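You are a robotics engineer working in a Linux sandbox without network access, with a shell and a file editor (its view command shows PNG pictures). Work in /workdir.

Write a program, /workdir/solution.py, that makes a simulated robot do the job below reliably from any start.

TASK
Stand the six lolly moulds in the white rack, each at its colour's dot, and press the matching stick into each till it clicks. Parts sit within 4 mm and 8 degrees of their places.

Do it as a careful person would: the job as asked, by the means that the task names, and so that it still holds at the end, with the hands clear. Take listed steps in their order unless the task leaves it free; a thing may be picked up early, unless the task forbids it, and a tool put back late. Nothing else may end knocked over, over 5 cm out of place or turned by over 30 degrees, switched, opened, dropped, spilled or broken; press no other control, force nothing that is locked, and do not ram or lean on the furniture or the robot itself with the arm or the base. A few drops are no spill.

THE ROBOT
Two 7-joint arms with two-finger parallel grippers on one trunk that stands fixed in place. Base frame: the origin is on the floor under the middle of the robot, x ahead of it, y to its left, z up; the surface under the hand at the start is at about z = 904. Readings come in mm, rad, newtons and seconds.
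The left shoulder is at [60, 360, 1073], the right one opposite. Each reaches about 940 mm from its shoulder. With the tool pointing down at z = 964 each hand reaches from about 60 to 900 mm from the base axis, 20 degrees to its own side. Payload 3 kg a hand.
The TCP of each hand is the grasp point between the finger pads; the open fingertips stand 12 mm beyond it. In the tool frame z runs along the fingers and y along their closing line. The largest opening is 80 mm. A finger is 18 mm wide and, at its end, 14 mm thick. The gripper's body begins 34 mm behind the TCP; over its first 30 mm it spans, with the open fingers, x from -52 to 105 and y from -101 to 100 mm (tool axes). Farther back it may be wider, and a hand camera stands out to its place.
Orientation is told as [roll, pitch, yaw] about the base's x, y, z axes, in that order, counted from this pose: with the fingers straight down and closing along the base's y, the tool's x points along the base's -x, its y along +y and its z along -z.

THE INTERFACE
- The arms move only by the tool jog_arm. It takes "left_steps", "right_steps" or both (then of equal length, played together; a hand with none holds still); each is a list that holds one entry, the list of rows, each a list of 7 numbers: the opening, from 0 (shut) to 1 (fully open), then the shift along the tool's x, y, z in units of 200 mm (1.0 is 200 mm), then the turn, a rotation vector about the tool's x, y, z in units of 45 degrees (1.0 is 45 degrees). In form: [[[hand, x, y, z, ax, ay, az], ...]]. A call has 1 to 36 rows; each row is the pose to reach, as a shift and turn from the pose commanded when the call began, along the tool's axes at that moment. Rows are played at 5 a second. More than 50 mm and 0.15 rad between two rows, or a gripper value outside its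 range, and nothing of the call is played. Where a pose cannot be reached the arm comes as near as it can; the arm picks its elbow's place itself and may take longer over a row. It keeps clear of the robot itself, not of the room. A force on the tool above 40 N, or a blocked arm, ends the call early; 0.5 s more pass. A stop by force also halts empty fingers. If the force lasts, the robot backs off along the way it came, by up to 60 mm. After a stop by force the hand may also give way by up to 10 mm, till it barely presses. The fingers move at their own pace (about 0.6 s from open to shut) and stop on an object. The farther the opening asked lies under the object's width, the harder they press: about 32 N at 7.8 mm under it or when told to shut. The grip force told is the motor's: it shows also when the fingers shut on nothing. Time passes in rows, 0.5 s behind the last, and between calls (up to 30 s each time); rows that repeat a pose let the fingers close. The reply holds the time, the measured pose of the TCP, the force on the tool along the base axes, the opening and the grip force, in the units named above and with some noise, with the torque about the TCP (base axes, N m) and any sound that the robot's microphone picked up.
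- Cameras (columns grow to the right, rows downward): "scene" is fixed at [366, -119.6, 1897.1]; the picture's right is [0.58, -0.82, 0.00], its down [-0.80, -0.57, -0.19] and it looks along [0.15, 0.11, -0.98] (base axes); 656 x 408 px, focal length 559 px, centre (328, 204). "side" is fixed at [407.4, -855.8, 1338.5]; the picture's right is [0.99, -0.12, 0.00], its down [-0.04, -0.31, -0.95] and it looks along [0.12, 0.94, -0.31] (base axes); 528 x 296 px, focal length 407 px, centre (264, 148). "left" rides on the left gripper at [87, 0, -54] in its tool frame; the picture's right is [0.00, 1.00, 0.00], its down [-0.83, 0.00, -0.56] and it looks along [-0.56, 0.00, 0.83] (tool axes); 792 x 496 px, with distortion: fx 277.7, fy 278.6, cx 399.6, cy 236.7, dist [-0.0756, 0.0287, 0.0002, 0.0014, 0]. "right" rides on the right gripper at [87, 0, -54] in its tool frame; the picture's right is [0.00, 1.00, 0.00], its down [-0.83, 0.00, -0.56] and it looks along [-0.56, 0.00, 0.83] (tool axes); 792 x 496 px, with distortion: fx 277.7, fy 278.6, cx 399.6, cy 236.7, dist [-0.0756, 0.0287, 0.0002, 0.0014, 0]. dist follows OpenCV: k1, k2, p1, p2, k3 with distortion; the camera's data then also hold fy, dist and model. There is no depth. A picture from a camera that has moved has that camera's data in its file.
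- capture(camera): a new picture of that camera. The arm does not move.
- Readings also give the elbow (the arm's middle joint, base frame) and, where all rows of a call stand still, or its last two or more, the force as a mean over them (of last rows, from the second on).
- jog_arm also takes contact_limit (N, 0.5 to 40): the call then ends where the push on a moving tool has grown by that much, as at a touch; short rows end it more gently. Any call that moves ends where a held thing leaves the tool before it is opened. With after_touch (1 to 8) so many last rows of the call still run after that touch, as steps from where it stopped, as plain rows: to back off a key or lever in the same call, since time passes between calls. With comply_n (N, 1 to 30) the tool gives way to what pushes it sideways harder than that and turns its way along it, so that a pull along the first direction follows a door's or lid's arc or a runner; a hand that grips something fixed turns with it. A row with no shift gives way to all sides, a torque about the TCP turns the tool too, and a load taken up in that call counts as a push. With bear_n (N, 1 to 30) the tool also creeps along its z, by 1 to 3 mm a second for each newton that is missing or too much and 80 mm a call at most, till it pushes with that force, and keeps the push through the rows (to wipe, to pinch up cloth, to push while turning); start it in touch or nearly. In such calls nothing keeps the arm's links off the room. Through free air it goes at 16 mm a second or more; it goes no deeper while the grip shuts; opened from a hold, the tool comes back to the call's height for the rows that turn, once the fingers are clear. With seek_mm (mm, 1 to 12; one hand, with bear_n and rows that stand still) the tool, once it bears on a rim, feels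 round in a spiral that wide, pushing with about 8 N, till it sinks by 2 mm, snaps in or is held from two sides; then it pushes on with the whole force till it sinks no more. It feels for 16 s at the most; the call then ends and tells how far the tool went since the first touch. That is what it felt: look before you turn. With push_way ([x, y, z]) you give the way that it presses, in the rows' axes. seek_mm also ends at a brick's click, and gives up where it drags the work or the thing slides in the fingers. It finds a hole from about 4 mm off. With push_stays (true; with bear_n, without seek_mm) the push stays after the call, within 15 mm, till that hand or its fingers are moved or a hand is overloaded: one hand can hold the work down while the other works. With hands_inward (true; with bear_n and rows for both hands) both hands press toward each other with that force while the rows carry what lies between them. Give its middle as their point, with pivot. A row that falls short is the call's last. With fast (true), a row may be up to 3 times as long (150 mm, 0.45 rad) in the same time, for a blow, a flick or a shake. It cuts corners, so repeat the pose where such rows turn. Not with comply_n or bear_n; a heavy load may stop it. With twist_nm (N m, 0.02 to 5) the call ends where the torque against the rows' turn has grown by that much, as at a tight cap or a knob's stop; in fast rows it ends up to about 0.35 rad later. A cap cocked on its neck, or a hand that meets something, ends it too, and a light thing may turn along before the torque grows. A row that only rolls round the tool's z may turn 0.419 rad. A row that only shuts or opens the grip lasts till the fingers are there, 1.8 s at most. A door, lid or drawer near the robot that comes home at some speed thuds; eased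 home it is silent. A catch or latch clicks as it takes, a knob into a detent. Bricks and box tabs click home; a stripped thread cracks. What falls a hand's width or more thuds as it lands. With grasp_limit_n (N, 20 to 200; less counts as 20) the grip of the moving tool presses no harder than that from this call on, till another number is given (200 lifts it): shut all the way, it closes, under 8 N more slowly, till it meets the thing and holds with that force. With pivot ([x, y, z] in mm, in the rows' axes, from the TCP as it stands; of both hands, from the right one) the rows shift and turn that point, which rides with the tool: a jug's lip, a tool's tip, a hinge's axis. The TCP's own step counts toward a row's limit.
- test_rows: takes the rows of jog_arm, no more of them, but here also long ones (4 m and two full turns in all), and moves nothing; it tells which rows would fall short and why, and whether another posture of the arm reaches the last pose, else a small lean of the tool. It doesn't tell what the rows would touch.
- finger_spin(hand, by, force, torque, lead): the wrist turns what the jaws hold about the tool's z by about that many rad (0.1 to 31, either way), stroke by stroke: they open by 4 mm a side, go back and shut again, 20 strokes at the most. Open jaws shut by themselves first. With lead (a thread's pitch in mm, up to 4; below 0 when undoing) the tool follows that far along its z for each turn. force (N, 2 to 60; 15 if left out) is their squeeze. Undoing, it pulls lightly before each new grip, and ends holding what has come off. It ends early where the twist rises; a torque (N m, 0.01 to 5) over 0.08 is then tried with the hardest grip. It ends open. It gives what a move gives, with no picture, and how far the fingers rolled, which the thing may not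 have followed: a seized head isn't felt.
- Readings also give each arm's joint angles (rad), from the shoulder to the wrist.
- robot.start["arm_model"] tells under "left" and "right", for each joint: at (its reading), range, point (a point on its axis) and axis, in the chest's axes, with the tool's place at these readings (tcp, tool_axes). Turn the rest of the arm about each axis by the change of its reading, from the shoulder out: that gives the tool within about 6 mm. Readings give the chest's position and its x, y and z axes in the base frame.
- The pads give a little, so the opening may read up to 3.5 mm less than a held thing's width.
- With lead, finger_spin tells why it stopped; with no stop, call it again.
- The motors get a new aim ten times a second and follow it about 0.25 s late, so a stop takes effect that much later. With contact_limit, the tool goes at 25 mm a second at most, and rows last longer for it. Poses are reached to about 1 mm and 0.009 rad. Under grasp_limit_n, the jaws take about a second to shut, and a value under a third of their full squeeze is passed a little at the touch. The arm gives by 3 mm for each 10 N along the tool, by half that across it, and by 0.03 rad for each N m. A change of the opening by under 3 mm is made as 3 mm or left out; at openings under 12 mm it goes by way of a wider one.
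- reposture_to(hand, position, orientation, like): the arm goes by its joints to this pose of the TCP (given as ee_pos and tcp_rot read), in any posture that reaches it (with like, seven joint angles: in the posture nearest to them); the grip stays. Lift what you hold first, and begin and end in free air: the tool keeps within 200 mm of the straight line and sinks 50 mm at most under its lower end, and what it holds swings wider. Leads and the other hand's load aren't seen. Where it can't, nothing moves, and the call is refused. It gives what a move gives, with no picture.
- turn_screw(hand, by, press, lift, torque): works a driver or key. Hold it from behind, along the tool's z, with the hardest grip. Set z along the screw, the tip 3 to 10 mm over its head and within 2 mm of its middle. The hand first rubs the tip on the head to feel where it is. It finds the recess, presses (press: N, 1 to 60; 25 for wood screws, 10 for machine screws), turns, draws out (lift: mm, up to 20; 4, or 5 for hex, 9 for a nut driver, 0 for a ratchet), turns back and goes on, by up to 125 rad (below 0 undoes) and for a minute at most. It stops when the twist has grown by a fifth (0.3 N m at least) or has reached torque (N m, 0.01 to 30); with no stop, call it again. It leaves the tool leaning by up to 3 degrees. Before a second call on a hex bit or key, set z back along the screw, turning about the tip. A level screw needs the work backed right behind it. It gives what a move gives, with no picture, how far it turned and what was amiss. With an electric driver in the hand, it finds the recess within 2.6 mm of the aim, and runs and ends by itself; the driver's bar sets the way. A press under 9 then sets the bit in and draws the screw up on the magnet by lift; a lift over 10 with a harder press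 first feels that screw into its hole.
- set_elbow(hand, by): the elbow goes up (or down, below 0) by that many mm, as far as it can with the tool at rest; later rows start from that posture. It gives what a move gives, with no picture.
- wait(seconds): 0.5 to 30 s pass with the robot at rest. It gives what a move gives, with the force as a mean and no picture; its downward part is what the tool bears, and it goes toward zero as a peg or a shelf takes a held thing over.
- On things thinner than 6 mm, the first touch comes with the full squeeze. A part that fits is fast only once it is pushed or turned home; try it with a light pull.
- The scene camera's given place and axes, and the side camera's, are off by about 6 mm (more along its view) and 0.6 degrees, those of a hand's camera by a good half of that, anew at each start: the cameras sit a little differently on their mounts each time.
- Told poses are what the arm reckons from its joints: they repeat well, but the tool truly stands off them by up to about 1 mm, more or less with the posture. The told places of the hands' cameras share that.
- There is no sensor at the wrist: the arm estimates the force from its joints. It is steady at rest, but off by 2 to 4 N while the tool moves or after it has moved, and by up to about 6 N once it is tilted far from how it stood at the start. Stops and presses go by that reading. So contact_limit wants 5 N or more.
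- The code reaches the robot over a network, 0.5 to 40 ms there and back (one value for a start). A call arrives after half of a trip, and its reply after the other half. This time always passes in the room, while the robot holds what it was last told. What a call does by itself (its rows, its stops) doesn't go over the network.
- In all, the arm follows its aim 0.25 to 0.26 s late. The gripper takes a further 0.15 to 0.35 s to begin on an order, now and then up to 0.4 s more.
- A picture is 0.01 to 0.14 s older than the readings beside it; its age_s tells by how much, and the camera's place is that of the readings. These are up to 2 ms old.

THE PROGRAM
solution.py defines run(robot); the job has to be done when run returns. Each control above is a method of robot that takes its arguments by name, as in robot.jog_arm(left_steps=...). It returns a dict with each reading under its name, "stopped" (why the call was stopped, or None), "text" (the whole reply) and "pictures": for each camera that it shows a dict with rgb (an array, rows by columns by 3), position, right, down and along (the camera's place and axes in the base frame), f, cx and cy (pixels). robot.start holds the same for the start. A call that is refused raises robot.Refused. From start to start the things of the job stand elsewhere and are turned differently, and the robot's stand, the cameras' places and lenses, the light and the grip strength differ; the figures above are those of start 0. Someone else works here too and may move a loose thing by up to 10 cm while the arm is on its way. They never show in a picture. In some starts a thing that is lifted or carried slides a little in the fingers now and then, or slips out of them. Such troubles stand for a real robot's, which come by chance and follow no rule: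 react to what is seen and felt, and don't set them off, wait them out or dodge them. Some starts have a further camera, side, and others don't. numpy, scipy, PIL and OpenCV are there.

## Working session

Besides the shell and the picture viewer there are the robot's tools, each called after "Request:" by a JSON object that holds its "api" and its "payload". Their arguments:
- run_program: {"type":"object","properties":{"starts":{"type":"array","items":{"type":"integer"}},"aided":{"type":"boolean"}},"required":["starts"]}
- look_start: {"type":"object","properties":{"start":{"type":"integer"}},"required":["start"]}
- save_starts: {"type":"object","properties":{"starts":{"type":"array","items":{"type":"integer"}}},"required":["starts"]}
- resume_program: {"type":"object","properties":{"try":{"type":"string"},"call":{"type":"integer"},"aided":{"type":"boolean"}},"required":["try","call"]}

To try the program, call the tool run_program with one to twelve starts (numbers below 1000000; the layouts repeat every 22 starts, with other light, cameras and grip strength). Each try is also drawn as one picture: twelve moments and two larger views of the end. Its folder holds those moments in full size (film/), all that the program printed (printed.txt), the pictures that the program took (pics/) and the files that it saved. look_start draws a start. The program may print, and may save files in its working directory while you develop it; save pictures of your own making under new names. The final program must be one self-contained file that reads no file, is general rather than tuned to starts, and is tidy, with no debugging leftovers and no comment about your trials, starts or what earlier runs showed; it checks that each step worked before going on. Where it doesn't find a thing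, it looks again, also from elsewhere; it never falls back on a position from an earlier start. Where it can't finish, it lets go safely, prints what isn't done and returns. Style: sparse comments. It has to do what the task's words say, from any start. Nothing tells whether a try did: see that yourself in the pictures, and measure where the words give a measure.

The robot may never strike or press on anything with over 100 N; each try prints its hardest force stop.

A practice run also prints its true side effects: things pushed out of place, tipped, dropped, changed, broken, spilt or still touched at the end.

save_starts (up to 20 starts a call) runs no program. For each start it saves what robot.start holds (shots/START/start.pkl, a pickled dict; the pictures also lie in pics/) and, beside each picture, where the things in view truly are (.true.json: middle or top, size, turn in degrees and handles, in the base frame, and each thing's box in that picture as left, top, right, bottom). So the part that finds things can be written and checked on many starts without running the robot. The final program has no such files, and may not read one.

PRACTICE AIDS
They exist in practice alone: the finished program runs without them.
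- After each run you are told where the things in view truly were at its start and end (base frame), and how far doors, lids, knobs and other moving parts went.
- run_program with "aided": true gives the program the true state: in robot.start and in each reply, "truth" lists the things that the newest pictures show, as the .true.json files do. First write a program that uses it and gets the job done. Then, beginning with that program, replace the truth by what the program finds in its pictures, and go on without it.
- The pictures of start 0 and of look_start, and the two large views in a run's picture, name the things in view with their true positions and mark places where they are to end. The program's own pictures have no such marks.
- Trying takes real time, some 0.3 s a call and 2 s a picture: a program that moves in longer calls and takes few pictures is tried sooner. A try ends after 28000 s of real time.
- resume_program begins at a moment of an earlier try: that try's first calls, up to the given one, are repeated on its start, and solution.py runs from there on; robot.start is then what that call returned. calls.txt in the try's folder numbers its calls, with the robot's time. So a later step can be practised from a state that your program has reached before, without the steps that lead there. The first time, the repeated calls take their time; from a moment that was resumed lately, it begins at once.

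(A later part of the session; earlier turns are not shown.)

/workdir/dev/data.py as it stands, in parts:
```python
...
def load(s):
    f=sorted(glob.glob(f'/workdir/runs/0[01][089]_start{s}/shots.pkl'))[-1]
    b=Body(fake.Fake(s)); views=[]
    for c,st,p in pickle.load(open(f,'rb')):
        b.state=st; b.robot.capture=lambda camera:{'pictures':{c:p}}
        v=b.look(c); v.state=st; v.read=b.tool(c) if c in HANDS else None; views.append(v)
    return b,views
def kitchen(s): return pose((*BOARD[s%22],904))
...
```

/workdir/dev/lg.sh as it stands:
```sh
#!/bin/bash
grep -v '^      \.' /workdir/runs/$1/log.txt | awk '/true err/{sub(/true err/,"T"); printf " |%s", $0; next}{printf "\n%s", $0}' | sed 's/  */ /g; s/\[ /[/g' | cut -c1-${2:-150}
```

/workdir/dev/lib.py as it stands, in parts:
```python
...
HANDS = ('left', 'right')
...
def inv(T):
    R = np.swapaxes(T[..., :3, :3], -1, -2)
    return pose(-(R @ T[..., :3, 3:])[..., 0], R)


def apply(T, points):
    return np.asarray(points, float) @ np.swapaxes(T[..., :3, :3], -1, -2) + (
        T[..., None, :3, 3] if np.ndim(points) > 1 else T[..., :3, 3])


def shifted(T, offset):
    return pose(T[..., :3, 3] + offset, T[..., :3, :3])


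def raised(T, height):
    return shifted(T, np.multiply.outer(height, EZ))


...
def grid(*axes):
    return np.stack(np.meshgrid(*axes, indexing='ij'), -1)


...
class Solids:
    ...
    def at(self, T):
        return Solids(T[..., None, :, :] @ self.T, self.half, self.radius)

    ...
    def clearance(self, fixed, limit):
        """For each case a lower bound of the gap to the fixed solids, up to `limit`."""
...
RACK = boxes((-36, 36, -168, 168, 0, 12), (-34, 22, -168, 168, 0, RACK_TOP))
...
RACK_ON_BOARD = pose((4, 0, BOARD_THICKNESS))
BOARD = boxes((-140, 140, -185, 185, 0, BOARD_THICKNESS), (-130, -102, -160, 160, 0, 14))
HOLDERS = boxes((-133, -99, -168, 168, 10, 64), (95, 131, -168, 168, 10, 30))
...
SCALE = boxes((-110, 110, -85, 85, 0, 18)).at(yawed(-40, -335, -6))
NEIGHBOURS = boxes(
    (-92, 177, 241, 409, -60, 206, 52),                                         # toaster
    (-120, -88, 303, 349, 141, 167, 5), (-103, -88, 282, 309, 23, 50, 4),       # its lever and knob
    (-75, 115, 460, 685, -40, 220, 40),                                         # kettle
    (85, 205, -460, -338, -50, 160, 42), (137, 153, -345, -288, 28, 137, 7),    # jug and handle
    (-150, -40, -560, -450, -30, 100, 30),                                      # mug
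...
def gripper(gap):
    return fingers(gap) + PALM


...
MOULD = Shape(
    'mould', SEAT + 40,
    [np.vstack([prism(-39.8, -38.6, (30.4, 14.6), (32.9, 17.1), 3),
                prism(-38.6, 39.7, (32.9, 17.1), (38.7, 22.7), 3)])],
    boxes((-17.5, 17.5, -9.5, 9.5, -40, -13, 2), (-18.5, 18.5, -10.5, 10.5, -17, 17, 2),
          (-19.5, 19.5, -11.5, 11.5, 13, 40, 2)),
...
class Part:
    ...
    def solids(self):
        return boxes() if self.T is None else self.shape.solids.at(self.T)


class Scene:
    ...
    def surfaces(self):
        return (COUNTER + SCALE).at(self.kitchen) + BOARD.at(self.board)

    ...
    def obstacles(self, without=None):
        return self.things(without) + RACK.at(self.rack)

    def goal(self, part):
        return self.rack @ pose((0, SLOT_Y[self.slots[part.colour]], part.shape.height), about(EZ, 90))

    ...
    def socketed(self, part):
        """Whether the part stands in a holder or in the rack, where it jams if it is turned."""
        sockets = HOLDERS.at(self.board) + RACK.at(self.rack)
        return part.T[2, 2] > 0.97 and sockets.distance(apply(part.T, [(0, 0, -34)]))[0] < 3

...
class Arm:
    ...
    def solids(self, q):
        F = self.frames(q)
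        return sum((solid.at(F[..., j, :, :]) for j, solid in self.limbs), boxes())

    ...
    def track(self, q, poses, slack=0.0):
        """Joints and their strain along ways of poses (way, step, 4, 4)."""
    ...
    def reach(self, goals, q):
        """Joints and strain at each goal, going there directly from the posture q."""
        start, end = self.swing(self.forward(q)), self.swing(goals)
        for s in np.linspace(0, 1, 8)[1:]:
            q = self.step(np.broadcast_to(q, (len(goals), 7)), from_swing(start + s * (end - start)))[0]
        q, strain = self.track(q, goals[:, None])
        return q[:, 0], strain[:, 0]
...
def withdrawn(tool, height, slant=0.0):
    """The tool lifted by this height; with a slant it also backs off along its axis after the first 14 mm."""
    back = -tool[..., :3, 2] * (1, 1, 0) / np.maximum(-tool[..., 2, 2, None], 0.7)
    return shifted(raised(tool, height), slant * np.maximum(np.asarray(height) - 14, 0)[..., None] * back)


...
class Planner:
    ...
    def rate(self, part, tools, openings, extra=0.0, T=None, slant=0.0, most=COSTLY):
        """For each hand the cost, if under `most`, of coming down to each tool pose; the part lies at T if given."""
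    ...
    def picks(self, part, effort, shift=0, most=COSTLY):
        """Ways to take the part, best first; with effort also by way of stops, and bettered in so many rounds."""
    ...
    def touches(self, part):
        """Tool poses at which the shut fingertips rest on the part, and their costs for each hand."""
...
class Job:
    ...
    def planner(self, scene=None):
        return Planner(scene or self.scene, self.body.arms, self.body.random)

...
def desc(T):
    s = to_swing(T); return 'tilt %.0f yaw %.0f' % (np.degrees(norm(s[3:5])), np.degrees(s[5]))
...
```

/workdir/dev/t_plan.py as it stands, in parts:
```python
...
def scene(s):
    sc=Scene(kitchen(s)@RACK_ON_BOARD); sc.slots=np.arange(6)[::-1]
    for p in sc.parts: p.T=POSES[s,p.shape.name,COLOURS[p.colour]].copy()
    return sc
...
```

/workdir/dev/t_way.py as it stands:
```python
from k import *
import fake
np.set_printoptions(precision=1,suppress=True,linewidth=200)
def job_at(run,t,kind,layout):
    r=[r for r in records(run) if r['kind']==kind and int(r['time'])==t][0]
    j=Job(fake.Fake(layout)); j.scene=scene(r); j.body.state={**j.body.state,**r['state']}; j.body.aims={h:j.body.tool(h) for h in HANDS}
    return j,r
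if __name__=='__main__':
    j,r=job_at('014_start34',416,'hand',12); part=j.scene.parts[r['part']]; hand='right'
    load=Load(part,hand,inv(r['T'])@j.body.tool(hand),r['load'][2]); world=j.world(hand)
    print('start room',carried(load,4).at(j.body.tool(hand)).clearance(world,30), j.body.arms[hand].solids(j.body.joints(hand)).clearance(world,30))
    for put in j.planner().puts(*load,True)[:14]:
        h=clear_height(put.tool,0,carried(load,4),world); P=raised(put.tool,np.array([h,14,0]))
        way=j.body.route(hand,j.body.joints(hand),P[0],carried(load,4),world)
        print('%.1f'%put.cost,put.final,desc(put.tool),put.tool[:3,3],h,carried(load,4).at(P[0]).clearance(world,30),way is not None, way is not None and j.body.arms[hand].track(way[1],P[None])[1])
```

View /workdir/v/a.png

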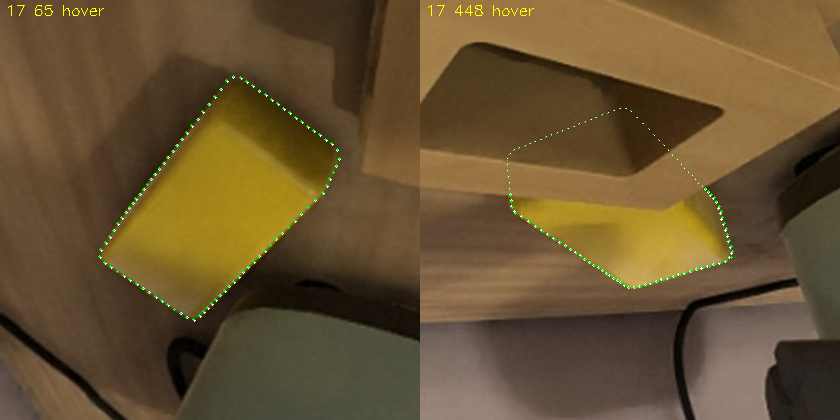

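```bash
cd /workdir/dev; export OMP_NUM_THREADS=1; cat > t_dr2.py <<'E'
from t_way import *
import time
run=sys.argv[1]; t=int(sys.argv[2]); k=int(sys.argv[3]); lay=int(sys.argv[4])
j,r=job_at(run,t,'survey',lay)
sc=j.scene; part=sc.parts[k]
for p in sc.parts: print(p.name,(inv(sc.kitchen)@p.T)[:3,3], (inv(sc.kitchen)@p.T)[:3,2])
print('kitchen',sc.kitchen[:3,3],np.degrees(np.arctan2(sc.kitchen[1,0],sc.kitchen[0,0])))
pl=j.planner()
tools,start=pl.touches(part)
def explain(hand,T,op=0,slant=1.0):
    arm=j.body.arms[hand]; way=withdrawn(T[None,None],np.array([70,14,0]),slant)
    q,s=arm.track(arm.reach(way[:,0],arm.rest)[0],way)
    ob=sc.obstacles(part)
    return '%s tcp %s z %s surf %.1f rooms %s strain %s free %s'%(desc(T),(inv(sc.kitchen)@T)[:3,3],T[:3,2].round(2),gripper(op).at(T).clearance(sc.surfaces(),9),gripper(op).at(withdrawn(T,np.array([0,14,32,55,80]),slant)).clearance(ob,12),s[0],arm.solids(q).clearance(sc.surfaces()+ob+arm.keep_off,25)[0])
for h in (0,1):
    o=np.argsort(start[h])
    for i in o[:3].tolist()+[o[50]]: print(HANDS[h],'%.1f'%start[h,i],explain(HANDS[h],tools[i]))
for dy in (0,-25,-50,-90,-140,-200):
    for dx in (-15,0,20):
        sh=sc.kitchen[:3,:3]@np.array([dx,dy,0.])
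        c=pl.rate(part,shifted(tools,sh),0,most=1000)
        P=pl.picks(part,3,sh,400)
        print(dx,dy,'touch',c.min(1),'sunk',part.shape.solids.at(raised(shifted(part.T,sh),3)).clearance(sc.obstacles(part)+sc.surfaces(),9).round(1),'pick',[(p.hand,round(p.cost,1),desc(p.tool)) for p in P[:1]])
E
python t_dr2.py 029_start1017 489 2 5;  python t_dr2.py 029_start1017 31 2 5
```

```text
red mould [  2.5 133.9  57. ] [-0. -0.  1.]
orange mould [ 2.6 79.9 57. ] [-0. -0.  1.]
yellow mould [177.9 214.6  10. ] [0.1 1.  0. ]
green mould [  2.8 -28.1  57. ] [-0. -0.  1.]
blue mould [  2.9 -82.1  57. ] [-0. -0.  1.]
purple mould [   3.  -136.1   57. ] [-0. -0.  1.]
red stick [-68.3 -87.8  25.6] [ 0.   1.  -0.2]
orange stick [-183.5  217.1   15.7] [ 0.8  0.6 -0.2]
yellow stick [-116.9 -135.3   60.8] [0. 0. 1.]
green stick [-115.6   80.2   60.9] [0. 0. 1.]
blue stick [-116.2  -27.3   60.8] [0. 0. 1.]
purple stick [-115.8   26.2   60.8] [0. 0. 1.]
kitchen [ 700.2 -144.2  904.8] -0.07333335219820232
left inf tilt 47 yaw 14 tcp [167.6 185.3  39.6] z [ 0.3  0.7 -0.7] surf 0.8 rooms [ 1.3  1.3 12.   9.   9.8] strain [inf inf inf] free [ 25.  -70.7  -4.8]
left inf tilt 48 yaw 14 tcp [168.  185.8  39.7] z [ 0.3  0.7 -0.7] surf -0.3 rooms [ 1.8  1.7 12.  10.8 11.6] strain [inf inf inf] free [ 25.  -90.7 -26.3]
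left inf tilt 47 yaw 12 tcp [168.3 185.2  39.7] z [ 0.3  0.6 -0.7] surf -0.1 rooms [ 1.5  1.4 12.  10.4 11. ] strain [inf inf inf] free [25.   8.3 25. ]
left inf tilt 47 yaw 6 tcp [170.  184.4  39.9] z [ 0.4  0.6 -0.7] surf -4.0 rooms [ 1.4  1.4 12.  11.  10.7] strain [inf inf inf] free [ 25.   25.  -10.5]
right 46.5 tilt 47 yaw 14 tcp [167.6 185.3  39.6] z [ 0.3  0.7 -0.7] surf 0.8 rooms [ 1.3  1.3 12.   9.   9.8] strain [0.  0.8 0.9] free [25.   7.8 -5.5]
right 48.2 tilt 48 yaw 14 tcp [168.  185.8  39.7] z [ 0.3  0.7 -0.7] surf -0.3 rooms [ 1.8  1.7 12.  10.8 11.6] strain [0.  0.9 1. ] free [25.   8.2 -5.1]
right 52.6 tilt 47 yaw 12 tcp [168.3 185.2  39.7] z [ 0.3  0.6 -0.7] surf -0.1 rooms [ 1.5  1.4 12.  10.4 11. ] strain [0.  0.9 0.9] free [25.   8.  -5.3]
right 103.6 tilt 47 yaw 6 tcp [170.  184.4  39.9] z [ 0.4  0.6 -0.7] surf -4.0 rooms [ 1.4  1.4 12.  11.  10.7] strain [0.  0.9 0.9] free [25.   6.8 -6.5]
-15 0 touch [671.4  21.5] sunk -9.5 pick [('right', np.float64(357.4), 'tilt 33 yaw 70')]
0 0 touch [652.   57.8] sunk -0.6 pick []
20 0 touch [inf inf] sunk 2.0 pick []
-15 -25 touch [512.    6.3] sunk 2.0 pick []
0 -25 touch [662.    5.8] sunk 2.0 pick []
20 -25 touch [inf inf] sunk 2.0 pick []
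-15 -50 touch [inf  5.] sunk 2.0 pick [('right', np.float64(85.9), 'tilt 31 yaw 32')]
0 -50 touch [inf  4.] sunk 2.0 pick [('right', np.float64(246.5), 'tilt 41 yaw -110')]
20 -50 touch [ inf 98.2] sunk 2.0 pick []
-15 -90 touch [inf 4.9] sunk 2.0 pick [('right', np.float64(66.7), 'tilt 26 yaw 30')]
0 -90 touch [inf 3.7] sunk 2.0 pick [('right', np.float64(197.8), 'tilt 34 yaw 78')]
20 -90 touch [ inf 46.8] sunk 2.0 pick []
-15 -140 touch [inf 4.7] sunk 2.0 pick [('right', np.float64(83.1), 'tilt 31 yaw 23')]
0 -140 touch [inf 3.3] sunk 2.0 pick [('right', np.float64(93.1), 'tilt 21 yaw 32')]
20 -140 touch [ inf 77.9] sunk 2.0 pick [('right', np.float64(168.0), 'tilt 37 yaw 68')]
-15 -200 touch [inf 4.8] sunk 2.0 pick [('right', np.float64(209.9), 'tilt 16 yaw 44')]
0 -200 touch [inf 4.9] sunk 2.0 pick [('right', np.float64(161.6), 'tilt 31 yaw -149')]
20 -200 touch [  inf 164.2] sunk 2.0 pick [('right', np.float64(182.8), 'tilt 31 yaw 83')]
red mould [113.3 -26.9  49.8] [-0.  0.  1.]
orange mould [ 140.8 -241.6   17.8] [ 0.1 -1.   0. ]
yellow mould [177.5 222.7  10. ] [0.5 0.9 0. ]
green mould [113.3 -80.9  49.8] [-0. -0.  1.]
blue mould [113.1  27.1  49.9] [-0.  0.  1.]
purple mould [208.1  85.5  18. ] [ 1.  -0.1  0. ]
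red stick [-67.7 -87.3  25.5] [ 0.   1.  -0.2]
orange stick [-183.3  217.7   15.7] [ 0.8  0.6 -0.2]
yellow stick [-116.  -135.    60.7] [0. 0. 1.]
green stick [-115.9   81.2   60.8] [0. 0. 1.]
blue stick [-116.2  -26.9   60.8] [0. 0. 1.]
purple stick [-116.1   27.2   60.8] [0. 0. 1.]
kitchen [ 700.2 -144.2  904.8] -0.07333335219820232
left inf tilt 38 yaw 89 tcp [163.3 197.1  38.9] z [ 0.5  0.4 -0.8] surf 3.8 rooms [ 2.6 10.9 10.9  7.4 12. ] strain [inf inf inf] free [ 25.  -35.5 -40.4]
left inf tilt 39 yaw 87 tcp [167.4 198.7  39. ] z [ 0.5  0.4 -0.8] surf 4.0 rooms [ 3.  11.2 12.   8.4 12. ] strain [inf inf inf] free [ 23.7 -39.1 -42.6]
left inf tilt 40 yaw 87 tcp [167.2 197.6  39.1] z [ 0.5  0.4 -0.8] surf 2.0 rooms [ 3.  10.2 11.7  7.2 12. ] strain [inf inf inf] free [ 25.  -37.  -40.6]
left inf tilt 40 yaw 88 tcp [169.6 198.3  39.3] z [ 0.5  0.4 -0.8] surf -0.2 rooms [ 2.6  9.7 12.  10.7 12. ] strain [inf inf inf] free [ 25.  -42.5 -51. ]
right 10.8 tilt 38 yaw 89 tcp [163.3 197.1  38.9] z [ 0.5  0.4 -0.8] surf 3.8 rooms [ 2.6 10.9 10.9  7.4 12. ] strain [0.  0.7 0.7] free [25.  16.7  5.2]
right 11.0 tilt 39 yaw 87 tcp [167.4 198.7  39. ] z [ 0.5  0.4 -0.8] surf 4.0 rooms [ 3.  11.2 12.   8.4 12. ] strain [0.  0.9 0.9] free [25.  13.1  1.5]
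right 11.1 tilt 40 yaw 87 tcp [167.2 197.6  39.1] z [ 0.5  0.4 -0.8] surf 2.0 rooms [ 3.  10.2 11.7  7.2 12. ] strain [0.  0.7 0.7] free [25.  12.   0.4]
right 22.5 tilt 40 yaw 88 tcp [169.6 198.3  39.3] z [ 0.5  0.4 -0.8] surf -0.2 rooms [ 2.6  9.7 12.  10.7 12. ] strain [0.  0.8 0.8] free [25.   9.1 -2.8]
-15 0 touch [ inf 39.6] sunk -4.3 pick [('right', np.float64(173.9), 'tilt 43 yaw -102')]
0 0 touch [inf  7.] sunk 2.0 pick []
20 0 touch [inf inf] sunk 2.0 pick []
-15 -25 touch [ inf 35.9] sunk -7.8 pick [('right', np.float64(36.2), 'tilt 25 yaw 46')]
0 -25 touch [inf 7.4] sunk 2.0 pick [('right', np.float64(93.5), 'tilt 34 yaw -138')]
20 -25 touch [inf inf] sunk 2.0 pick []
-15 -50 touch [ inf 35.3] sunk -7.8 pick [('right', np.float64(24.2), 'tilt 33 yaw -142')]
0 -50 touch [ inf 24.1] sunk 2.0 pick [('right', np.float64(109.2), 'tilt 28 yaw 26')]
20 -50 touch [ inf 60.7] sunk 2.0 pick [('right', np.float64(187.1), 'tilt 42 yaw -108')]
-15 -90 touch [ inf 153.] sunk -7.8 pick [('right', np.float64(129.2), 'tilt 20 yaw 14')]
0 -90 touch [ inf 23.8] sunk -7.1 pick [('right', np.float64(60.9), 'tilt 23 yaw -166')]
20 -90 touch [  inf 106.6] sunk -6.0 pick [('right', np.float64(65.9), 'tilt 35 yaw -161')]
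-15 -140 touch [  inf 319.3] sunk -18.0 pick [('right', np.float64(29.9), 'tilt 20 yaw 21')]
0 -140 touch [  inf 333.8] sunk -24.6 pick [('right', np.float64(99.1), 'tilt 34 yaw -158')]
20 -140 touch [  inf 347.1] sunk -24.9 pick [('right', np.float64(152.2), 'tilt 26 yaw 15')]
-15 -200 touch [  inf 355.7] sunk -7.8 pick [('right', np.float64(150.3), 'tilt 18 yaw 37')]
0 -200 touch [  inf 388.3] sunk 2.0 pick [('right', np.float64(92.4), 'tilt 23 yaw 14')]
20 -200 touch [  inf 401.5] sunk 2.0 pick [('right', np.float64(173.1), 'tilt 23 yaw 16')]
```

```bash
cd /workdir/dev; export OMP_NUM_THREADS=1; cat fake.py t_plan.py; ls; ls ../runs | tr '\n' ' '; for r in $(ls ../runs | grep -E 'start(5|27|49|71)$'); do echo == $r; [ -f ../runs/$r/log.txt ] && bash lg.sh $r 170 | grep -A4 -E 'take yellow mould|pressing. yellow' | grep -E 'yellow|dragged|gap|hand ' ; done
```

```text
"""Kinematic stand-in for the robot (no physics)."""
import sys,pickle,numpy as np
sys.path.insert(0,'/workdir/dev')
import lib as L
from scipy.spatial.transform import Rotation
class Fake:
    class Refused(Exception): pass
    def __init__(s,n):
        s.start=pickle.load(open(f'/workdir/shots/{n}/start.pkl','rb')); s.state=dict(s.start)
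        chest=L.pose(s.start['chest position'],np.transpose(s.start['chest axes']))
        s.arms={h:L.Arm(s.start['arm_model'][h],chest) for h in L.HANDS}
        s.q={h:np.array(s.start[h+'_joint angles']) for h in L.HANDS}; s.t=0; s.calls=0
    def jog_arm(s,left_steps=None,right_steps=None,**kw):
        for h,rows in (('left',left_steps),('right',right_steps)):
            if rows is None: continue
            rows=np.array(rows[0]); assert 1<=len(rows)<=36
            a=s.arms[h]; T0=a.forward(s.q[h])
            P=T0@L.pose(rows[:,1:4]*200,L.turn(rows[:,4:]*np.pi/4))
            PP=np.concatenate([T0[None],P]); d,w=L.apart(PP[:-1],PP[1:]); assert d.max()<50 and w.max()<.15,(d,w)
            fine=np.concatenate([L.blend(A,B,[.5,1]) for A,B in zip(PP[:-1],PP[1:])])
            q,c=a.track(s.q[h],fine); s.q[h]=q[-1]; T=a.forward(q[-1])
            s.state[h+'_ee_pos']=T[:3,3].tolist(); s.state[h+'_tcp_rot']=Rotation.from_matrix(T[:3,:3]@L.TOOL_DOWN).as_euler('xyz').tolist()
            s.state[h+'_joint angles']=q[-1].tolist(); s.state[h+'_finger_gap']=rows[-1,0]*80
            s.t+=len(rows)*.2+.5; s.calls+=1
        s.state['time']=s.t; s.state['stopped']=None
        return dict(s.state)
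    def capture(s,camera): return {'pictures':{camera:s.start['pictures'][camera]}}
import sys; sys.path.insert(0,'/workdir/dev')
from data import *
np.set_printoptions(linewidth=200,suppress=True,precision=1)
POSES=pickle.load(open('/workdir/dev/poses.pkl','rb'))
def scene(s):
    sc=Scene(kitchen(s)@RACK_ON_BOARD); sc.slots=np.arange(6)[::-1]
    for p in sc.parts: p.T=POSES[s,p.shape.name,COLOURS[p.colour]].copy()
    return sc
def desc(T): 
    s=to_swing(T); return 'tilt %.0f yaw %.0f'%(np.degrees(norm(s[3:5])),np.degrees(s[5]))
if __name__=='__main__':
  for s in map(int,sys.argv[1:]):
    b=Body(fake.Fake(s)); sc0=scene(s)
    for i,p0 in enumerate(sc0.parts):
        if p0.T[2,2]>.99: continue
        out=[]
        for mode in ('empty','full'):
            sc=scene(s); p=sc.parts[i]
            for q in sc.parts:
                if q is p: continue
                easy=q.T[2,2]>.99
                if mode=='empty' and easy and q.shape is p.shape: q.T=None
                if mode=='full' and (easy and q.shape is p.shape or q.shape is MOULD): q.T=sc.goal(q)
            P=Planner(sc,b.arms,b.random); o=P.picks(p,20)
            if not o: out.append('STUCK'); continue
            k=o[0]; ex=k.cost-P.onward(p).held.min()
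            sk=np.degrees(rotvec((inv(p.T@k.hold)@k.tool)[:3,:3]))[[2,0]].round()
            cl=gripper(k.opening).at(k.tool).clearance(sc.obstacles(p),12)
            out.append('%.0f %s %s %s w%.0f %s cl %.0f'%(ex,k.hand[0],desc(k.tool),k.hold[:3,3].round().astype(int),k.width,sk.astype(int) if sk.any() else '',cl) if ex>8 else '%.0f'%ex)
        if any(len(x)>2 for x in out): print(s,p.name,' | '.join(out),flush=True)
base0.py
build.sh
cal0.py
crop.py
data.py
fake.py
geo.py
k.py
k2.py
lg.sh
lib.py
mc.py
mont.py
odd.sh
poses.pkl
slips.py
sub.py
t_arm.py
t_bias.py
t_bias2.py
t_cal.py
t_carve.py
t_carve2.py
t_cem.py
t_col.py
t_col2.py
t_d5.py
t_d6.py
t_d7.py
t_d8.py
t_dims.py
t_dr.py
t_dr2.py
t_drag.py
t_final.py
t_find.py
t_find2.py
t_findall.sh
t_flip.py
t_hand.py
t_hand2.py
t_hand3.py
t_hyp.py
t_ins.py
t_j.py
t_j2.py
t_j3.py
t_lean.py
t_loc.py
t_locall.sh
t_mouth.py
t_neigh.py
t_pair.py
t_plan.py
t_plan2.py
t_rack2.py
t_rack3.py
t_rack4.py
t_show.py
t_show2.py
t_slide.py
t_slot.py
t_toast.py
t_tr.py
t_tr2.py
t_tr3.py
t_tr4.py
t_truth.py
t_way.py
t_why.py
v_stuck.py
x_survey.py
003_start13 004_start13 005_start10 006_start10 007_start5 008_start0 008_start1 008_start2 008_start3 008_start4 008_start5 009_start10 009_start11 009_start12 009_start2 009_start6 009_start7 009_start8 009_start9 010_start14 010_start15 010_start16 010_start17 010_start18 010_start19 010_start20 010_start21 011_start0 011_start10 011_start13 011_start2 012_start0 012_start10 012_start13 012_start2 013_start25 013_start26 013_start28 013_start29 013_start30 013_start31 013_start34 013_start36 014_start23 014_start28 014_start30 014_start31 014_start33 014_start34 014_start36 014_start39 015_start33 016_start34 017_start33 018_start34 019_start28 020_start28 021_start28 022_start23 022_start27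 022_start28 022_start34 022_start36 022_start41 023_start44 023_start46 023_start47 023_start48 023_start49 023_start51 024_start52 024_start53 024_start54 024_start55 024_start57 024_start59 025_start57 026_start60 026_start61 026_start62 026_start64 026_start65 026_start79 027_start10 027_start16 027_start8 027_start9 028_start1012 028_start1017 028_start1022 028_start1024 028_start1028 028_start1031 029_start1017 029_start1031 == 007_start5
== 008_start5
== 022_start27
== 023_start49
30 pressing? yellow mould inf inf
65 take yellow mould right cost 126.2 tilt 38 yaw 89 DRAG [-6.5 -24.1 -0. ] op 0
73 dragged [858.7 31.3 938. ] [5.2, 5.9, 4.9] | T [-9. -0.4 -1.5] tilt 88/86
107 pressing? yellow mould 41.2 35.3
455 take yellow mould right cost 28.2 tilt 29 yaw 37 [0. -13.6 -40. ] w 39.0 op 56
461 gap 32.7
464 hand 0.68 64 [-1.2 -0.8 1.2 2.7 -0.2 -1.4] | T [-1.1 -0.7 -1. ] tilt 88/88
486 take yellow mould right cost 4.5 tilt 43 yaw 130 [0. -8.5 30. ] w 39.0 op 51
490 gap 38.4
492 hand 0.84 145 [-0. -0.3 -0.2 0.3 -0. -0.2] | T [-0.9 -0.5 -0.7] tilt 88/88
516 take yellow mould right cost 0.0 tilt 0 yaw 70 [0. 0. 30.] w 23.0 op 35
520 gap 22.1
521 hand 0.82 142 [0.4 0.1 -0.2 -0.3 0.2 -0. ] | T [-0.5 0.4 -0.5] tilt 1/0
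```

```bash
cd /workdir/dev; export OMP_NUM_THREADS=1; cat > t_dist.py <<'E'
from t_plan import *
from PIL import Image
im=np.full((900,900,3),255,np.uint8)
def px(p): return np.stack([450-p[...,1],500-p[...,0]],-1)
for S,c in ((NEIGHBOURS,(200,200,200)),(SCALE,(150,150,150)),(BOARD,(150,200,230)),(HOLDERS,(80,140,200)),(RACK.at(RACK_ON_BOARD),(220,220,220))):
    for T,h,r in zip(S.T,S.half,S.radius):
        if T[2,3]>300: continue
        C=apply(T,grid([-1,1],[-1,1],[0]).reshape(-1,3)*(h+r))
        cv2.fillConvexPoly(im,cv2.convexHull(px(C).astype(np.int32)),c)
n=0
for s in range(22):
    sc=scene(s); out=[]
    for p in sc.parts:
        T=inv(sc.kitchen)@p.T
        if sc.socketed(p): continue
        n+=1
        H=cv2.convexHull(px(apply(T,p.shape.corners)).astype(np.int32))
        cv2.polylines(im,[H],True,(0,0,255) if p.shape is MOULD else (255,0,0),1)
        cv2.putText(im,str(s),tuple(px(T[:3,3]).astype(int)),0,.4,(0,0,0),1)
        out.append('%s(%.0f,%.0f)'%(p.shape.name[0],T[0,3],T[1,3]))
    print(s,sc.kitchen[:2,3],' '.join(out))
print(n); cv2.imwrite('/workdir/v/a.png',im)
E
python t_dist.py
```

```text
Traceback (most recent call last):
  File "/workdir/dev/t_dist.py", line 6, in <module>
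    for T,h,r in zip(S.T,S.half,S.radius):
                     ^^^
AttributeError: 'dict' object has no attribute 'T'
```

View /workdir/v/a.png

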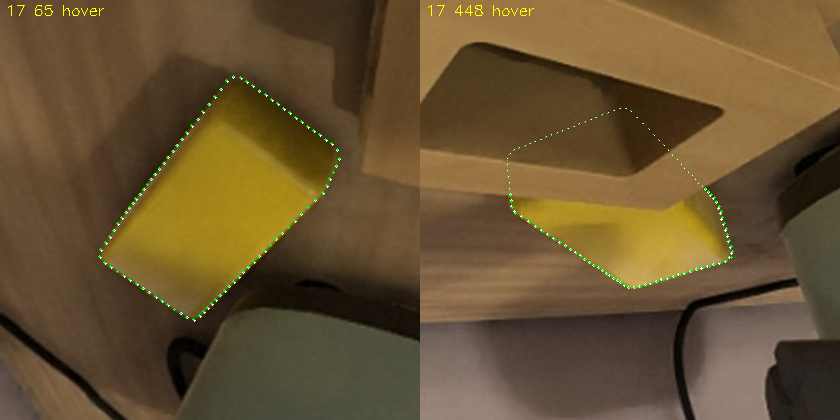

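```bash
cd /workdir/dev; export OMP_NUM_THREADS=1; sed -i 's/^from PIL import Image/import lib/; s/for S,c in ((NEIGHBOURS,(200,200,200)),(SCALE,(150,150,150)),(BOARD,(150,200,230)),(HOLDERS,(80,140,200)),(RACK.at(RACK_ON_BOARD),(220,220,220)))/for S,c in ((lib.NEIGHBOURS,(200,200,200)),(lib.SCALE,(150,150,150)),(lib.BOARD,(150,200,230)),(lib.HOLDERS,(80,140,200)),(lib.RACK.at(RACK_ON_BOARD),(220,220,220)))/' t_dist.py; python t_dist.py
```

```text
0 [600. -45.] m(46,-202) m(207,121) m(76,93) s(-68,-104) s(-69,165) s(-153,-151)
1 [650. -95.] m(120,-241) m(180,209) m(73,94) s(-112,216)
2 [600. -45.] s(-75,-81) s(-78,168) s(-159,-151) s(-72,82)
3 [650.   5.] m(61,-212) s(-241,264)
4 [650.   5.] m(92,-252) m(222,142) m(68,21) m(76,80) s(-67,-96) s(-259,208) s(-155,-188)
5 [ 700. -145.] m(141,-242) m(178,223) m(207,85) s(-68,-88) s(-183,217)
6 [600. -95.] m(118,-218) s(-70,123) s(-179,-228) s(-71,56)
7 [650. -95.] m(77,206) s(-297,-93) s(-75,164) s(-87,-202) s(-69,78)
8 [600. -95.] m(71,-21) m(79,-135) m(68,137) s(-90,203) s(-159,-167)
9 [650.   5.] m(119,-235) m(74,-81) s(-64,-123) s(-79,184) s(-206,-137) s(-278,140)
10 [650. -95.] m(74,200) s(-122,211) s(-109,-223) s(-300,2)
11 [650. -95.] m(186,152) m(197,75) s(-217,92)
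12 [ 600. -145.] m(129,-239) m(68,-119) s(-136,245) s(-106,-217)Traceback (most recent call last):
  File "/workdir/dev/t_dist.py", line 12, in <module>
    sc=scene(s); out=[]
  File "/workdir/dev/t_plan.py", line 7, in scene
    for p in sc.parts: p.T=POSES[s,p.shape.name,COLOURS[p.colour]].copy()
                           ~~~~~^^^^^^^^^^^^^^^^^^^^^^^^^^^^^^^^^^
KeyError: (13, 'mould', 'red')
```

View /workdir/v/a.png

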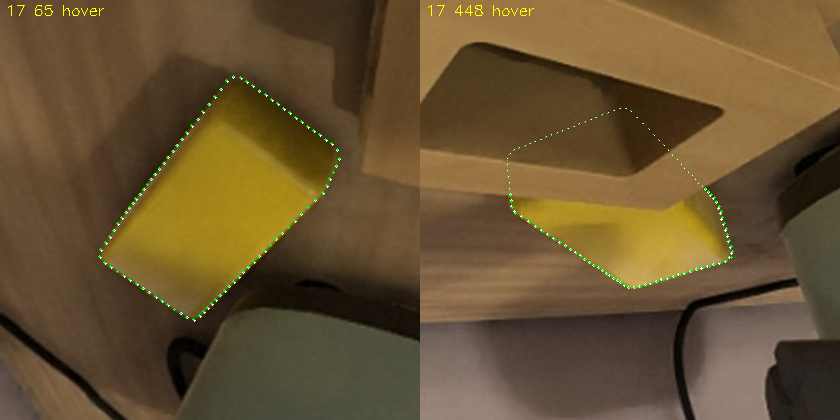

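```bash
cd /workdir/dev; export OMP_NUM_THREADS=1; cat > mk_lay.py <<'E'
from k import *
import os,re
L={}
for run in sorted(os.listdir('/workdir/runs'),reverse=True):
    s=int(run.split('start')[1])%22
    if s in L or not os.path.exists(f'/workdir/runs/{run}/kept.pkl') or run[:3] in('027',): continue
    f=open(f'/workdir/runs/{run}/kept.pkl','rb'); r=pickle.load(f)
    if r['kind']=='survey' and r['time']<60 and all(T is not None for T in r['parts']):
        L[s]={k:r[k] for k in('rack','kitchen','slots','parts')}; print(s,run)
pickle.dump(L,open('layouts.pkl','wb')); print(sorted(L))
E
python mk_lay.py | tail -1
cat > t_dist.py <<'E'
from k import *
L=pickle.load(open('/workdir/dev/layouts.pkl','rb'))
np.set_printoptions(linewidth=200,suppress=True,precision=1)
im=np.full((800,900,3),255,np.uint8)
def px(p): return np.stack([450-p[...,1],400-p[...,0]],-1)
for S,c in ((NEIGHBOURS,(200,200,200)),(SCALE,(150,150,150)),(BOARD,(150,200,230)),(HOLDERS,(80,140,200)),(RACK.at(RACK_ON_BOARD),(220,220,220))):
    for T,h,r in zip(S.T,S.half,S.radius):
        if T[2,3]>300: continue
        C=apply(T,grid([-1,1],[-1,1],[0]).reshape(-1,3)*(h+r))
        cv2.fillConvexPoly(im,cv2.convexHull(px(C).astype(np.int32)),c)
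n=0
for s in sorted(L):
    sc=scene(L[s]); out=[]
    for p in sc.parts:
        T=inv(sc.kitchen)@p.T
        if sc.socketed(p): continue
        n+=1
        H=cv2.convexHull(px(apply(T,p.shape.corners)).astype(np.int32))
        cv2.polylines(im,[H],True,(0,0,255) if p.shape is MOULD else (255,0,0),1)
        cv2.putText(im,str(s),tuple(px(T[:3,3]).astype(int)),0,.4,(0,0,0),1)
        out.append('%s(%.0f,%.0f)'%(p.shape.name[0],T[0,3],T[1,3]))
    print(s,sc.kitchen[:2,3],' '.join(out))
print(n); cv2.imwrite('/workdir/v/a.png',im)
E
python t_dist.py
```

```text
[0, 1, 2, 3, 4, 5, 6, 7, 8, 9, 10, 11, 12, 13, 14, 15, 16, 17, 18, 19, 20, 21]
0 [599.7 -45.2] m(46,-202) m(207,121) m(76,93) s(-68,-104) s(-69,165) s(-153,-151)
1 [650.2 -95.3] m(120,-242) m(180,209) m(73,94) s(-112,216)
2 [599.7 -45.6] s(-75,-81) s(-78,168) s(-159,-151) s(-72,82)
3 [650.4   5.2] m(61,-212) s(-242,263)
4 [649.5   5.1] m(95,-253) m(222,143) m(68,21) m(76,80) s(-67,-97) s(-259,207) s(-154,-189)
5 [ 700.2 -144.2] m(141,-242) m(178,223) m(208,85) s(-68,-87) s(-183,218)
6 [600.3 -94. ] m(118,-217) s(-70,123) s(-180,-228) s(-71,56)
7 [649.7 -95.6] m(77,206) s(-297,-93) s(-75,165) s(-87,-202) s(-68,78)
8 [600.3 -95.1] m(71,-21) m(79,-135) m(68,137) s(-90,203) s(-159,-167)
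9 [649.7   4.8] m(119,-236) m(74,-81) s(-65,-123) s(-79,185) s(-206,-137) s(-278,140)
10 [650.4 -95.2] m(74,200) s(-122,211) s(-109,-223) s(-300,2)
11 [649.9 -95.2] m(186,151) m(197,75) s(-217,92)
12 [ 599. -145.] m(129,-239) m(68,-119) s(-136,245) s(-106,-218)
13 [650.7   4.5] m(108,210)
14 [599.3 -94.6] m(69,-102) s(-109,-197) s(-72,75)
15 [ 649.9 -145. ] m(151,199) s(-68,111) s(-110,-217)
16 [649.7   4.5] m(109,208) m(209,87) s(-76,-79) s(-227,223) s(-73,-211) s(-69,2)
17 [650.5   4.6] m(121,-212) m(183,173) m(69,42) s(-23,216) s(-156,-182) s(-270,207)
18 [649.5 -95.4] m(23,-199) s(-70,-79) s(-128,197)
19 [700.4 -94.6] m(73,-11) m(116,-245) m(121,212) s(-105,198) s(-90,-207) s(-71,102)
20 [649.2 -45.2] m(125,-246) m(79,-115) s(-150,140) s(-190,-300) s(-312,29) s(-64,1)
21 [599.3 -44.8] m(99,-245) m(154,96) s(-222,305) s(-328,-176)
97
```

View /workdir/v/a.png

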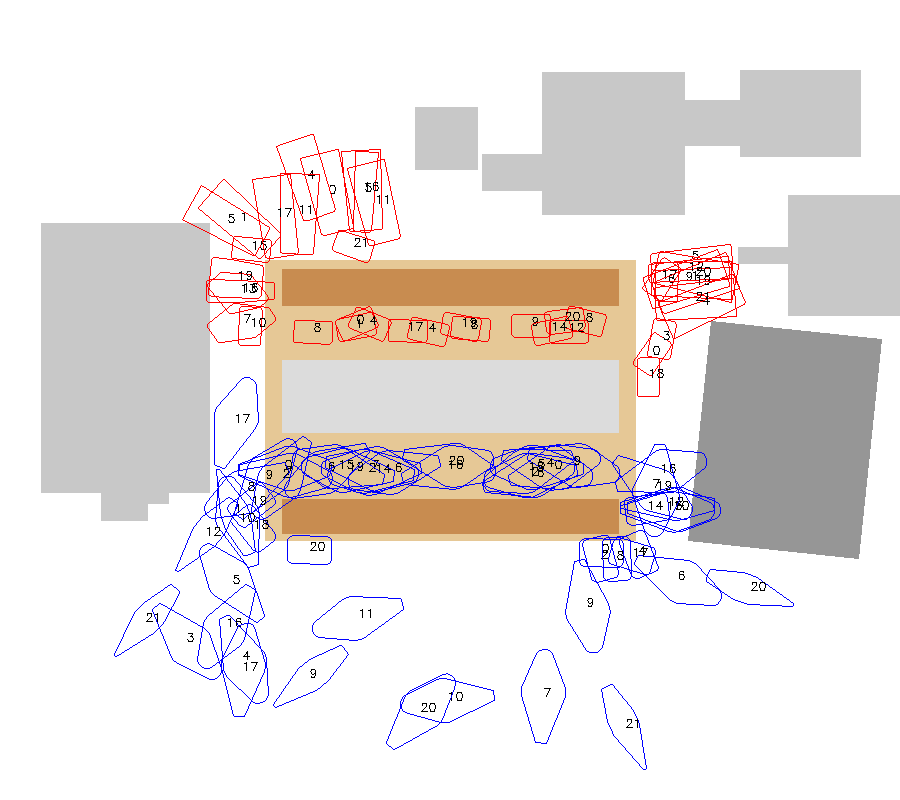

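```bash
cd /workdir/dev; export OMP_NUM_THREADS=1; cat > t_dr3.py <<'E'
from t_way import *
import time
j,r=job_at('029_start1017',31,'survey',5)
sc=j.scene; part=sc.parts[2]; mode=sys.argv[1]
for p in sc.parts[:6]:
    if p is part: continue
    if mode=='full': p.T=sc.goal(p)
    if mode=='nopurple' and p.colour==5: p.T=None
    if mode=='none': p.T=None
pl=j.planner()
tools,start=pl.touches(part); print(mode,start.min(1))
for dy in (-25,-50,-80,-120,-170,-240):
    for dx in (-8,0,12):
        sh=sc.kitchen[:3,:3]@np.array([dx,dy,0.])
        c=(start+pl.rate(part,shifted(tools,np.linspace(sh/5,sh,5)[:,None]),0,most=1000).max(1))
        t0=time.time(); P=pl.picks(part,20,sh,400)
        print(dx,dy,'drag',c.min(1)[1].round(1),'sunk',part.shape.solids.at(raised(shifted(part.T,sh),3)).clearance(sc.obstacles(part)+sc.surfaces(),9).round(1),'pick',[(p.hand[0],float(round(p.cost,1)),desc(p.tool),p.hold[:3,3],np.degrees(p.change[3:]).round()) for p in P[:1]],'%.1f'%(time.time()-t0),flush=True)
E
python t_dr3.py full > /tmp/o1 & python t_dr3.py nopurple > /tmp/o2; wait; cat /tmp/o1 /tmp/o2
```

```text
full [ inf 25.5]
-8 -25 drag 113.8 sunk -4.6 pick [('r', 26.4, 'tilt 29 yaw 37', array([  0. , -13.6, -35.9]), array([ 4.,  2., 22.]))] 8.3
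0 -25 drag 49.4 sunk 2.0 pick [('r', 28.8, 'tilt 29 yaw -143', array([  0. , -12.2, -38.1]), array([-7., -2., 22.]))] 3.8
12 -25 drag 148.6 sunk 2.0 pick [('r', 79.3, 'tilt 32 yaw -135', array([  0. , -13.6, -37.7]), array([-15.,  -2.,  12.]))] 4.8
-8 -50 drag 117.8 sunk -4.6 pick [('r', 19.1, 'tilt 29 yaw -145', array([  0. , -15.4, -16.2]), array([-8., -2., 23.]))] 8.7
0 -50 drag 47.1 sunk 2.0 pick [('r', 19.5, 'tilt 28 yaw -152', array([  0. , -14.2, -26.4]), array([-8., -2., 30.]))] 3.9
12 -50 drag 90.9 sunk 2.0 pick [('r', 21.2, 'tilt 31 yaw -144', array([  0. , -15. , -30.5]), array([-10.,  -1.,  21.]))] 5.8
-8 -80 drag 114.1 sunk -4.6 pick [('r', 21.3, 'tilt 27 yaw 23', array([  0. , -14.5, -10.5]), array([ 9.,  4., 35.]))] 7.0
0 -80 drag 46.6 sunk 2.0 pick [('r', 19.5, 'tilt 29 yaw -153', array([  0. , -14.6, -11.8]), array([-9., -2., 32.]))] 5.4
12 -80 drag 90.0 sunk 2.0 pick [('r', 53.2, 'tilt 42 yaw -113', array([  0. , -18.2, -15.2]), array([ 1., -4., -6.]))] 12.1
-8 -120 drag 98.9 sunk -4.6 pick [('r', 19.0, 'tilt 28 yaw -155', array([  0. , -14.6,   6. ]), array([-7., -2., 34.]))] 7.5
0 -120 drag 46.1 sunk 2.0 pick [('r', 20.0, 'tilt 23 yaw 24', array([  0. , -14.5, -14.4]), array([ 6.,  8., 36.]))] 6.3
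12 -120 drag 89.3 sunk 2.0 pick [('r', 21.2, 'tilt 30 yaw -157', array([  0. , -13.9, -12.6]), array([-11.,  -0.,  35.]))] 8.0
-8 -170 drag 144.2 sunk -4.6 pick [('r', 19.2, 'tilt 20 yaw 17', array([  0. , -14.6, -12.6]), array([ 6., -4., 42.]))] 6.4
0 -170 drag 105.5 sunk 2.0 pick [('r', 19.8, 'tilt 18 yaw -164', array([  0. , -14.5, -25.8]), array([ -6., -13.,  44.]))] 5.5
12 -170 drag 103.1 sunk 2.0 pick [('r', 31.1, 'tilt 20 yaw 13', array([  0. , -12.7, -26.4]), array([10., 10., 46.]))] 8.0
-8 -240 drag 237.8 sunk -4.6 pick [('r', 23.1, 'tilt 15 yaw 14', array([  0., -12.,   8.]), array([10., 16., 45.]))] 5.7
0 -240 drag 317.7 sunk 2.0 pick [('r', 41.6, 'tilt 13 yaw 9', array([ 0. , -7.6,  4.8]), array([11.,  4., 50.]))] 4.7
12 -240 drag 437.9 sunk 2.0 pick [('r', 87.1, 'tilt 17 yaw 7', array([  0. , -15.6,   7.5]), array([15., -1., 51.]))] 4.1
nopurple [inf 11.]
-8 -25 drag 59.5 sunk -4.6 pick [('r', 25.8, 'tilt 29 yaw 37', array([  0. , -13.3, -35.8]), array([ 4.,  2., 23.]))] 8.5
0 -25 drag 23.3 sunk 2.0 pick [('r', 39.8, 'tilt 31 yaw -141', array([  0. , -11.7, -39. ]), array([-11.,  -1.,  19.]))] 3.5
12 -25 drag 52.1 sunk 2.0 pick [('r', 38.9, 'tilt 32 yaw -140', array([  0. , -12.9, -38.9]), array([-12., -16.,  17.]))] 4.7
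-8 -50 drag 71.1 sunk -4.6 pick [('r', 18.5, 'tilt 29 yaw -145', array([  0. , -15.2, -17. ]), array([-8., -2., 24.]))] 3.8
0 -50 drag 65.4 sunk 2.0 pick [('r', 19.2, 'tilt 29 yaw -150', array([  0. , -14.4, -25.4]), array([-9., -2., 28.]))] 3.7
12 -50 drag 84.5 sunk 2.0 pick [('r', 48.6, 'tilt 34 yaw -155', array([  0. , -15.4, -18.3]), array([-16.,   4.,  31.]))] 3.8
-8 -80 drag 143.8 sunk -4.6 pick [('r', 20.9, 'tilt 29 yaw 23', array([  0. , -14.6, -10.7]), array([11.,  1., 34.]))] 4.1
0 -80 drag 65.9 sunk 2.0 pick [('r', 19.7, 'tilt 30 yaw -152', array([  0. , -14.8, -10.1]), array([-10.,  -1.,  30.]))] 3.5
12 -80 drag 95.7 sunk 2.0 pick [('r', 19.3, 'tilt 29 yaw -151', array([  0. , -14.6, -29.2]), array([-9., -2., 29.]))] 3.9
-8 -120 drag 197.4 sunk -4.6 pick [('r', 19.6, 'tilt 30 yaw -147', array([  0. , -13.3,  18.8]), array([-10.,  -2.,  25.]))] 3.7
0 -120 drag 197.6 sunk 2.0 pick [('r', 23.5, 'tilt 25 yaw 20', array([  0. , -15. ,  -3.3]), array([ 9.,  5., 38.]))] 4.0
12 -120 drag 202.5 sunk 2.0 pick [('r', 31.0, 'tilt 28 yaw -165', array([  0. , -15.6,  -4. ]), array([-12.,  -1.,  42.]))] 4.3
-8 -170 drag 360.5 sunk -4.6 pick [('r', 74.5, 'tilt 20 yaw 9', array([  0. , -11.9,  19.5]), array([14., 10., 49.]))] 4.2
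0 -170 drag 363.2 sunk 2.0 pick [('r', 81.9, 'tilt 16 yaw 20', array([  0. , -14.6, -25.2]), array([ 2.,  0., 41.]))] 4.4
12 -170 drag 366.0 sunk 2.0 pick [('r', 79.2, 'tilt 16 yaw 17', array([  0. ,  -9.8, -34.1]), array([ 9., 15., 42.]))] 6.1
-8 -240 drag 411.4 sunk -4.6 pick [('r', 69.1, 'tilt 11 yaw 1', array([  0. , -17.4, -27.6]), array([-2.,  7., 60.]))] 6.5
0 -240 drag 413.3 sunk 2.0 pick [('r', 115.5, 'tilt 19 yaw -169', array([  0. , -10.5,  26.7]), array([-18., -15.,  47.]))] 4.9
12 -240 drag 460.8 sunk 2.0 pick [('r', 101.0, 'tilt 19 yaw -174', array([  0. , -16.1,  14.2]), array([-16., -11.,  52.]))] 4.9
```

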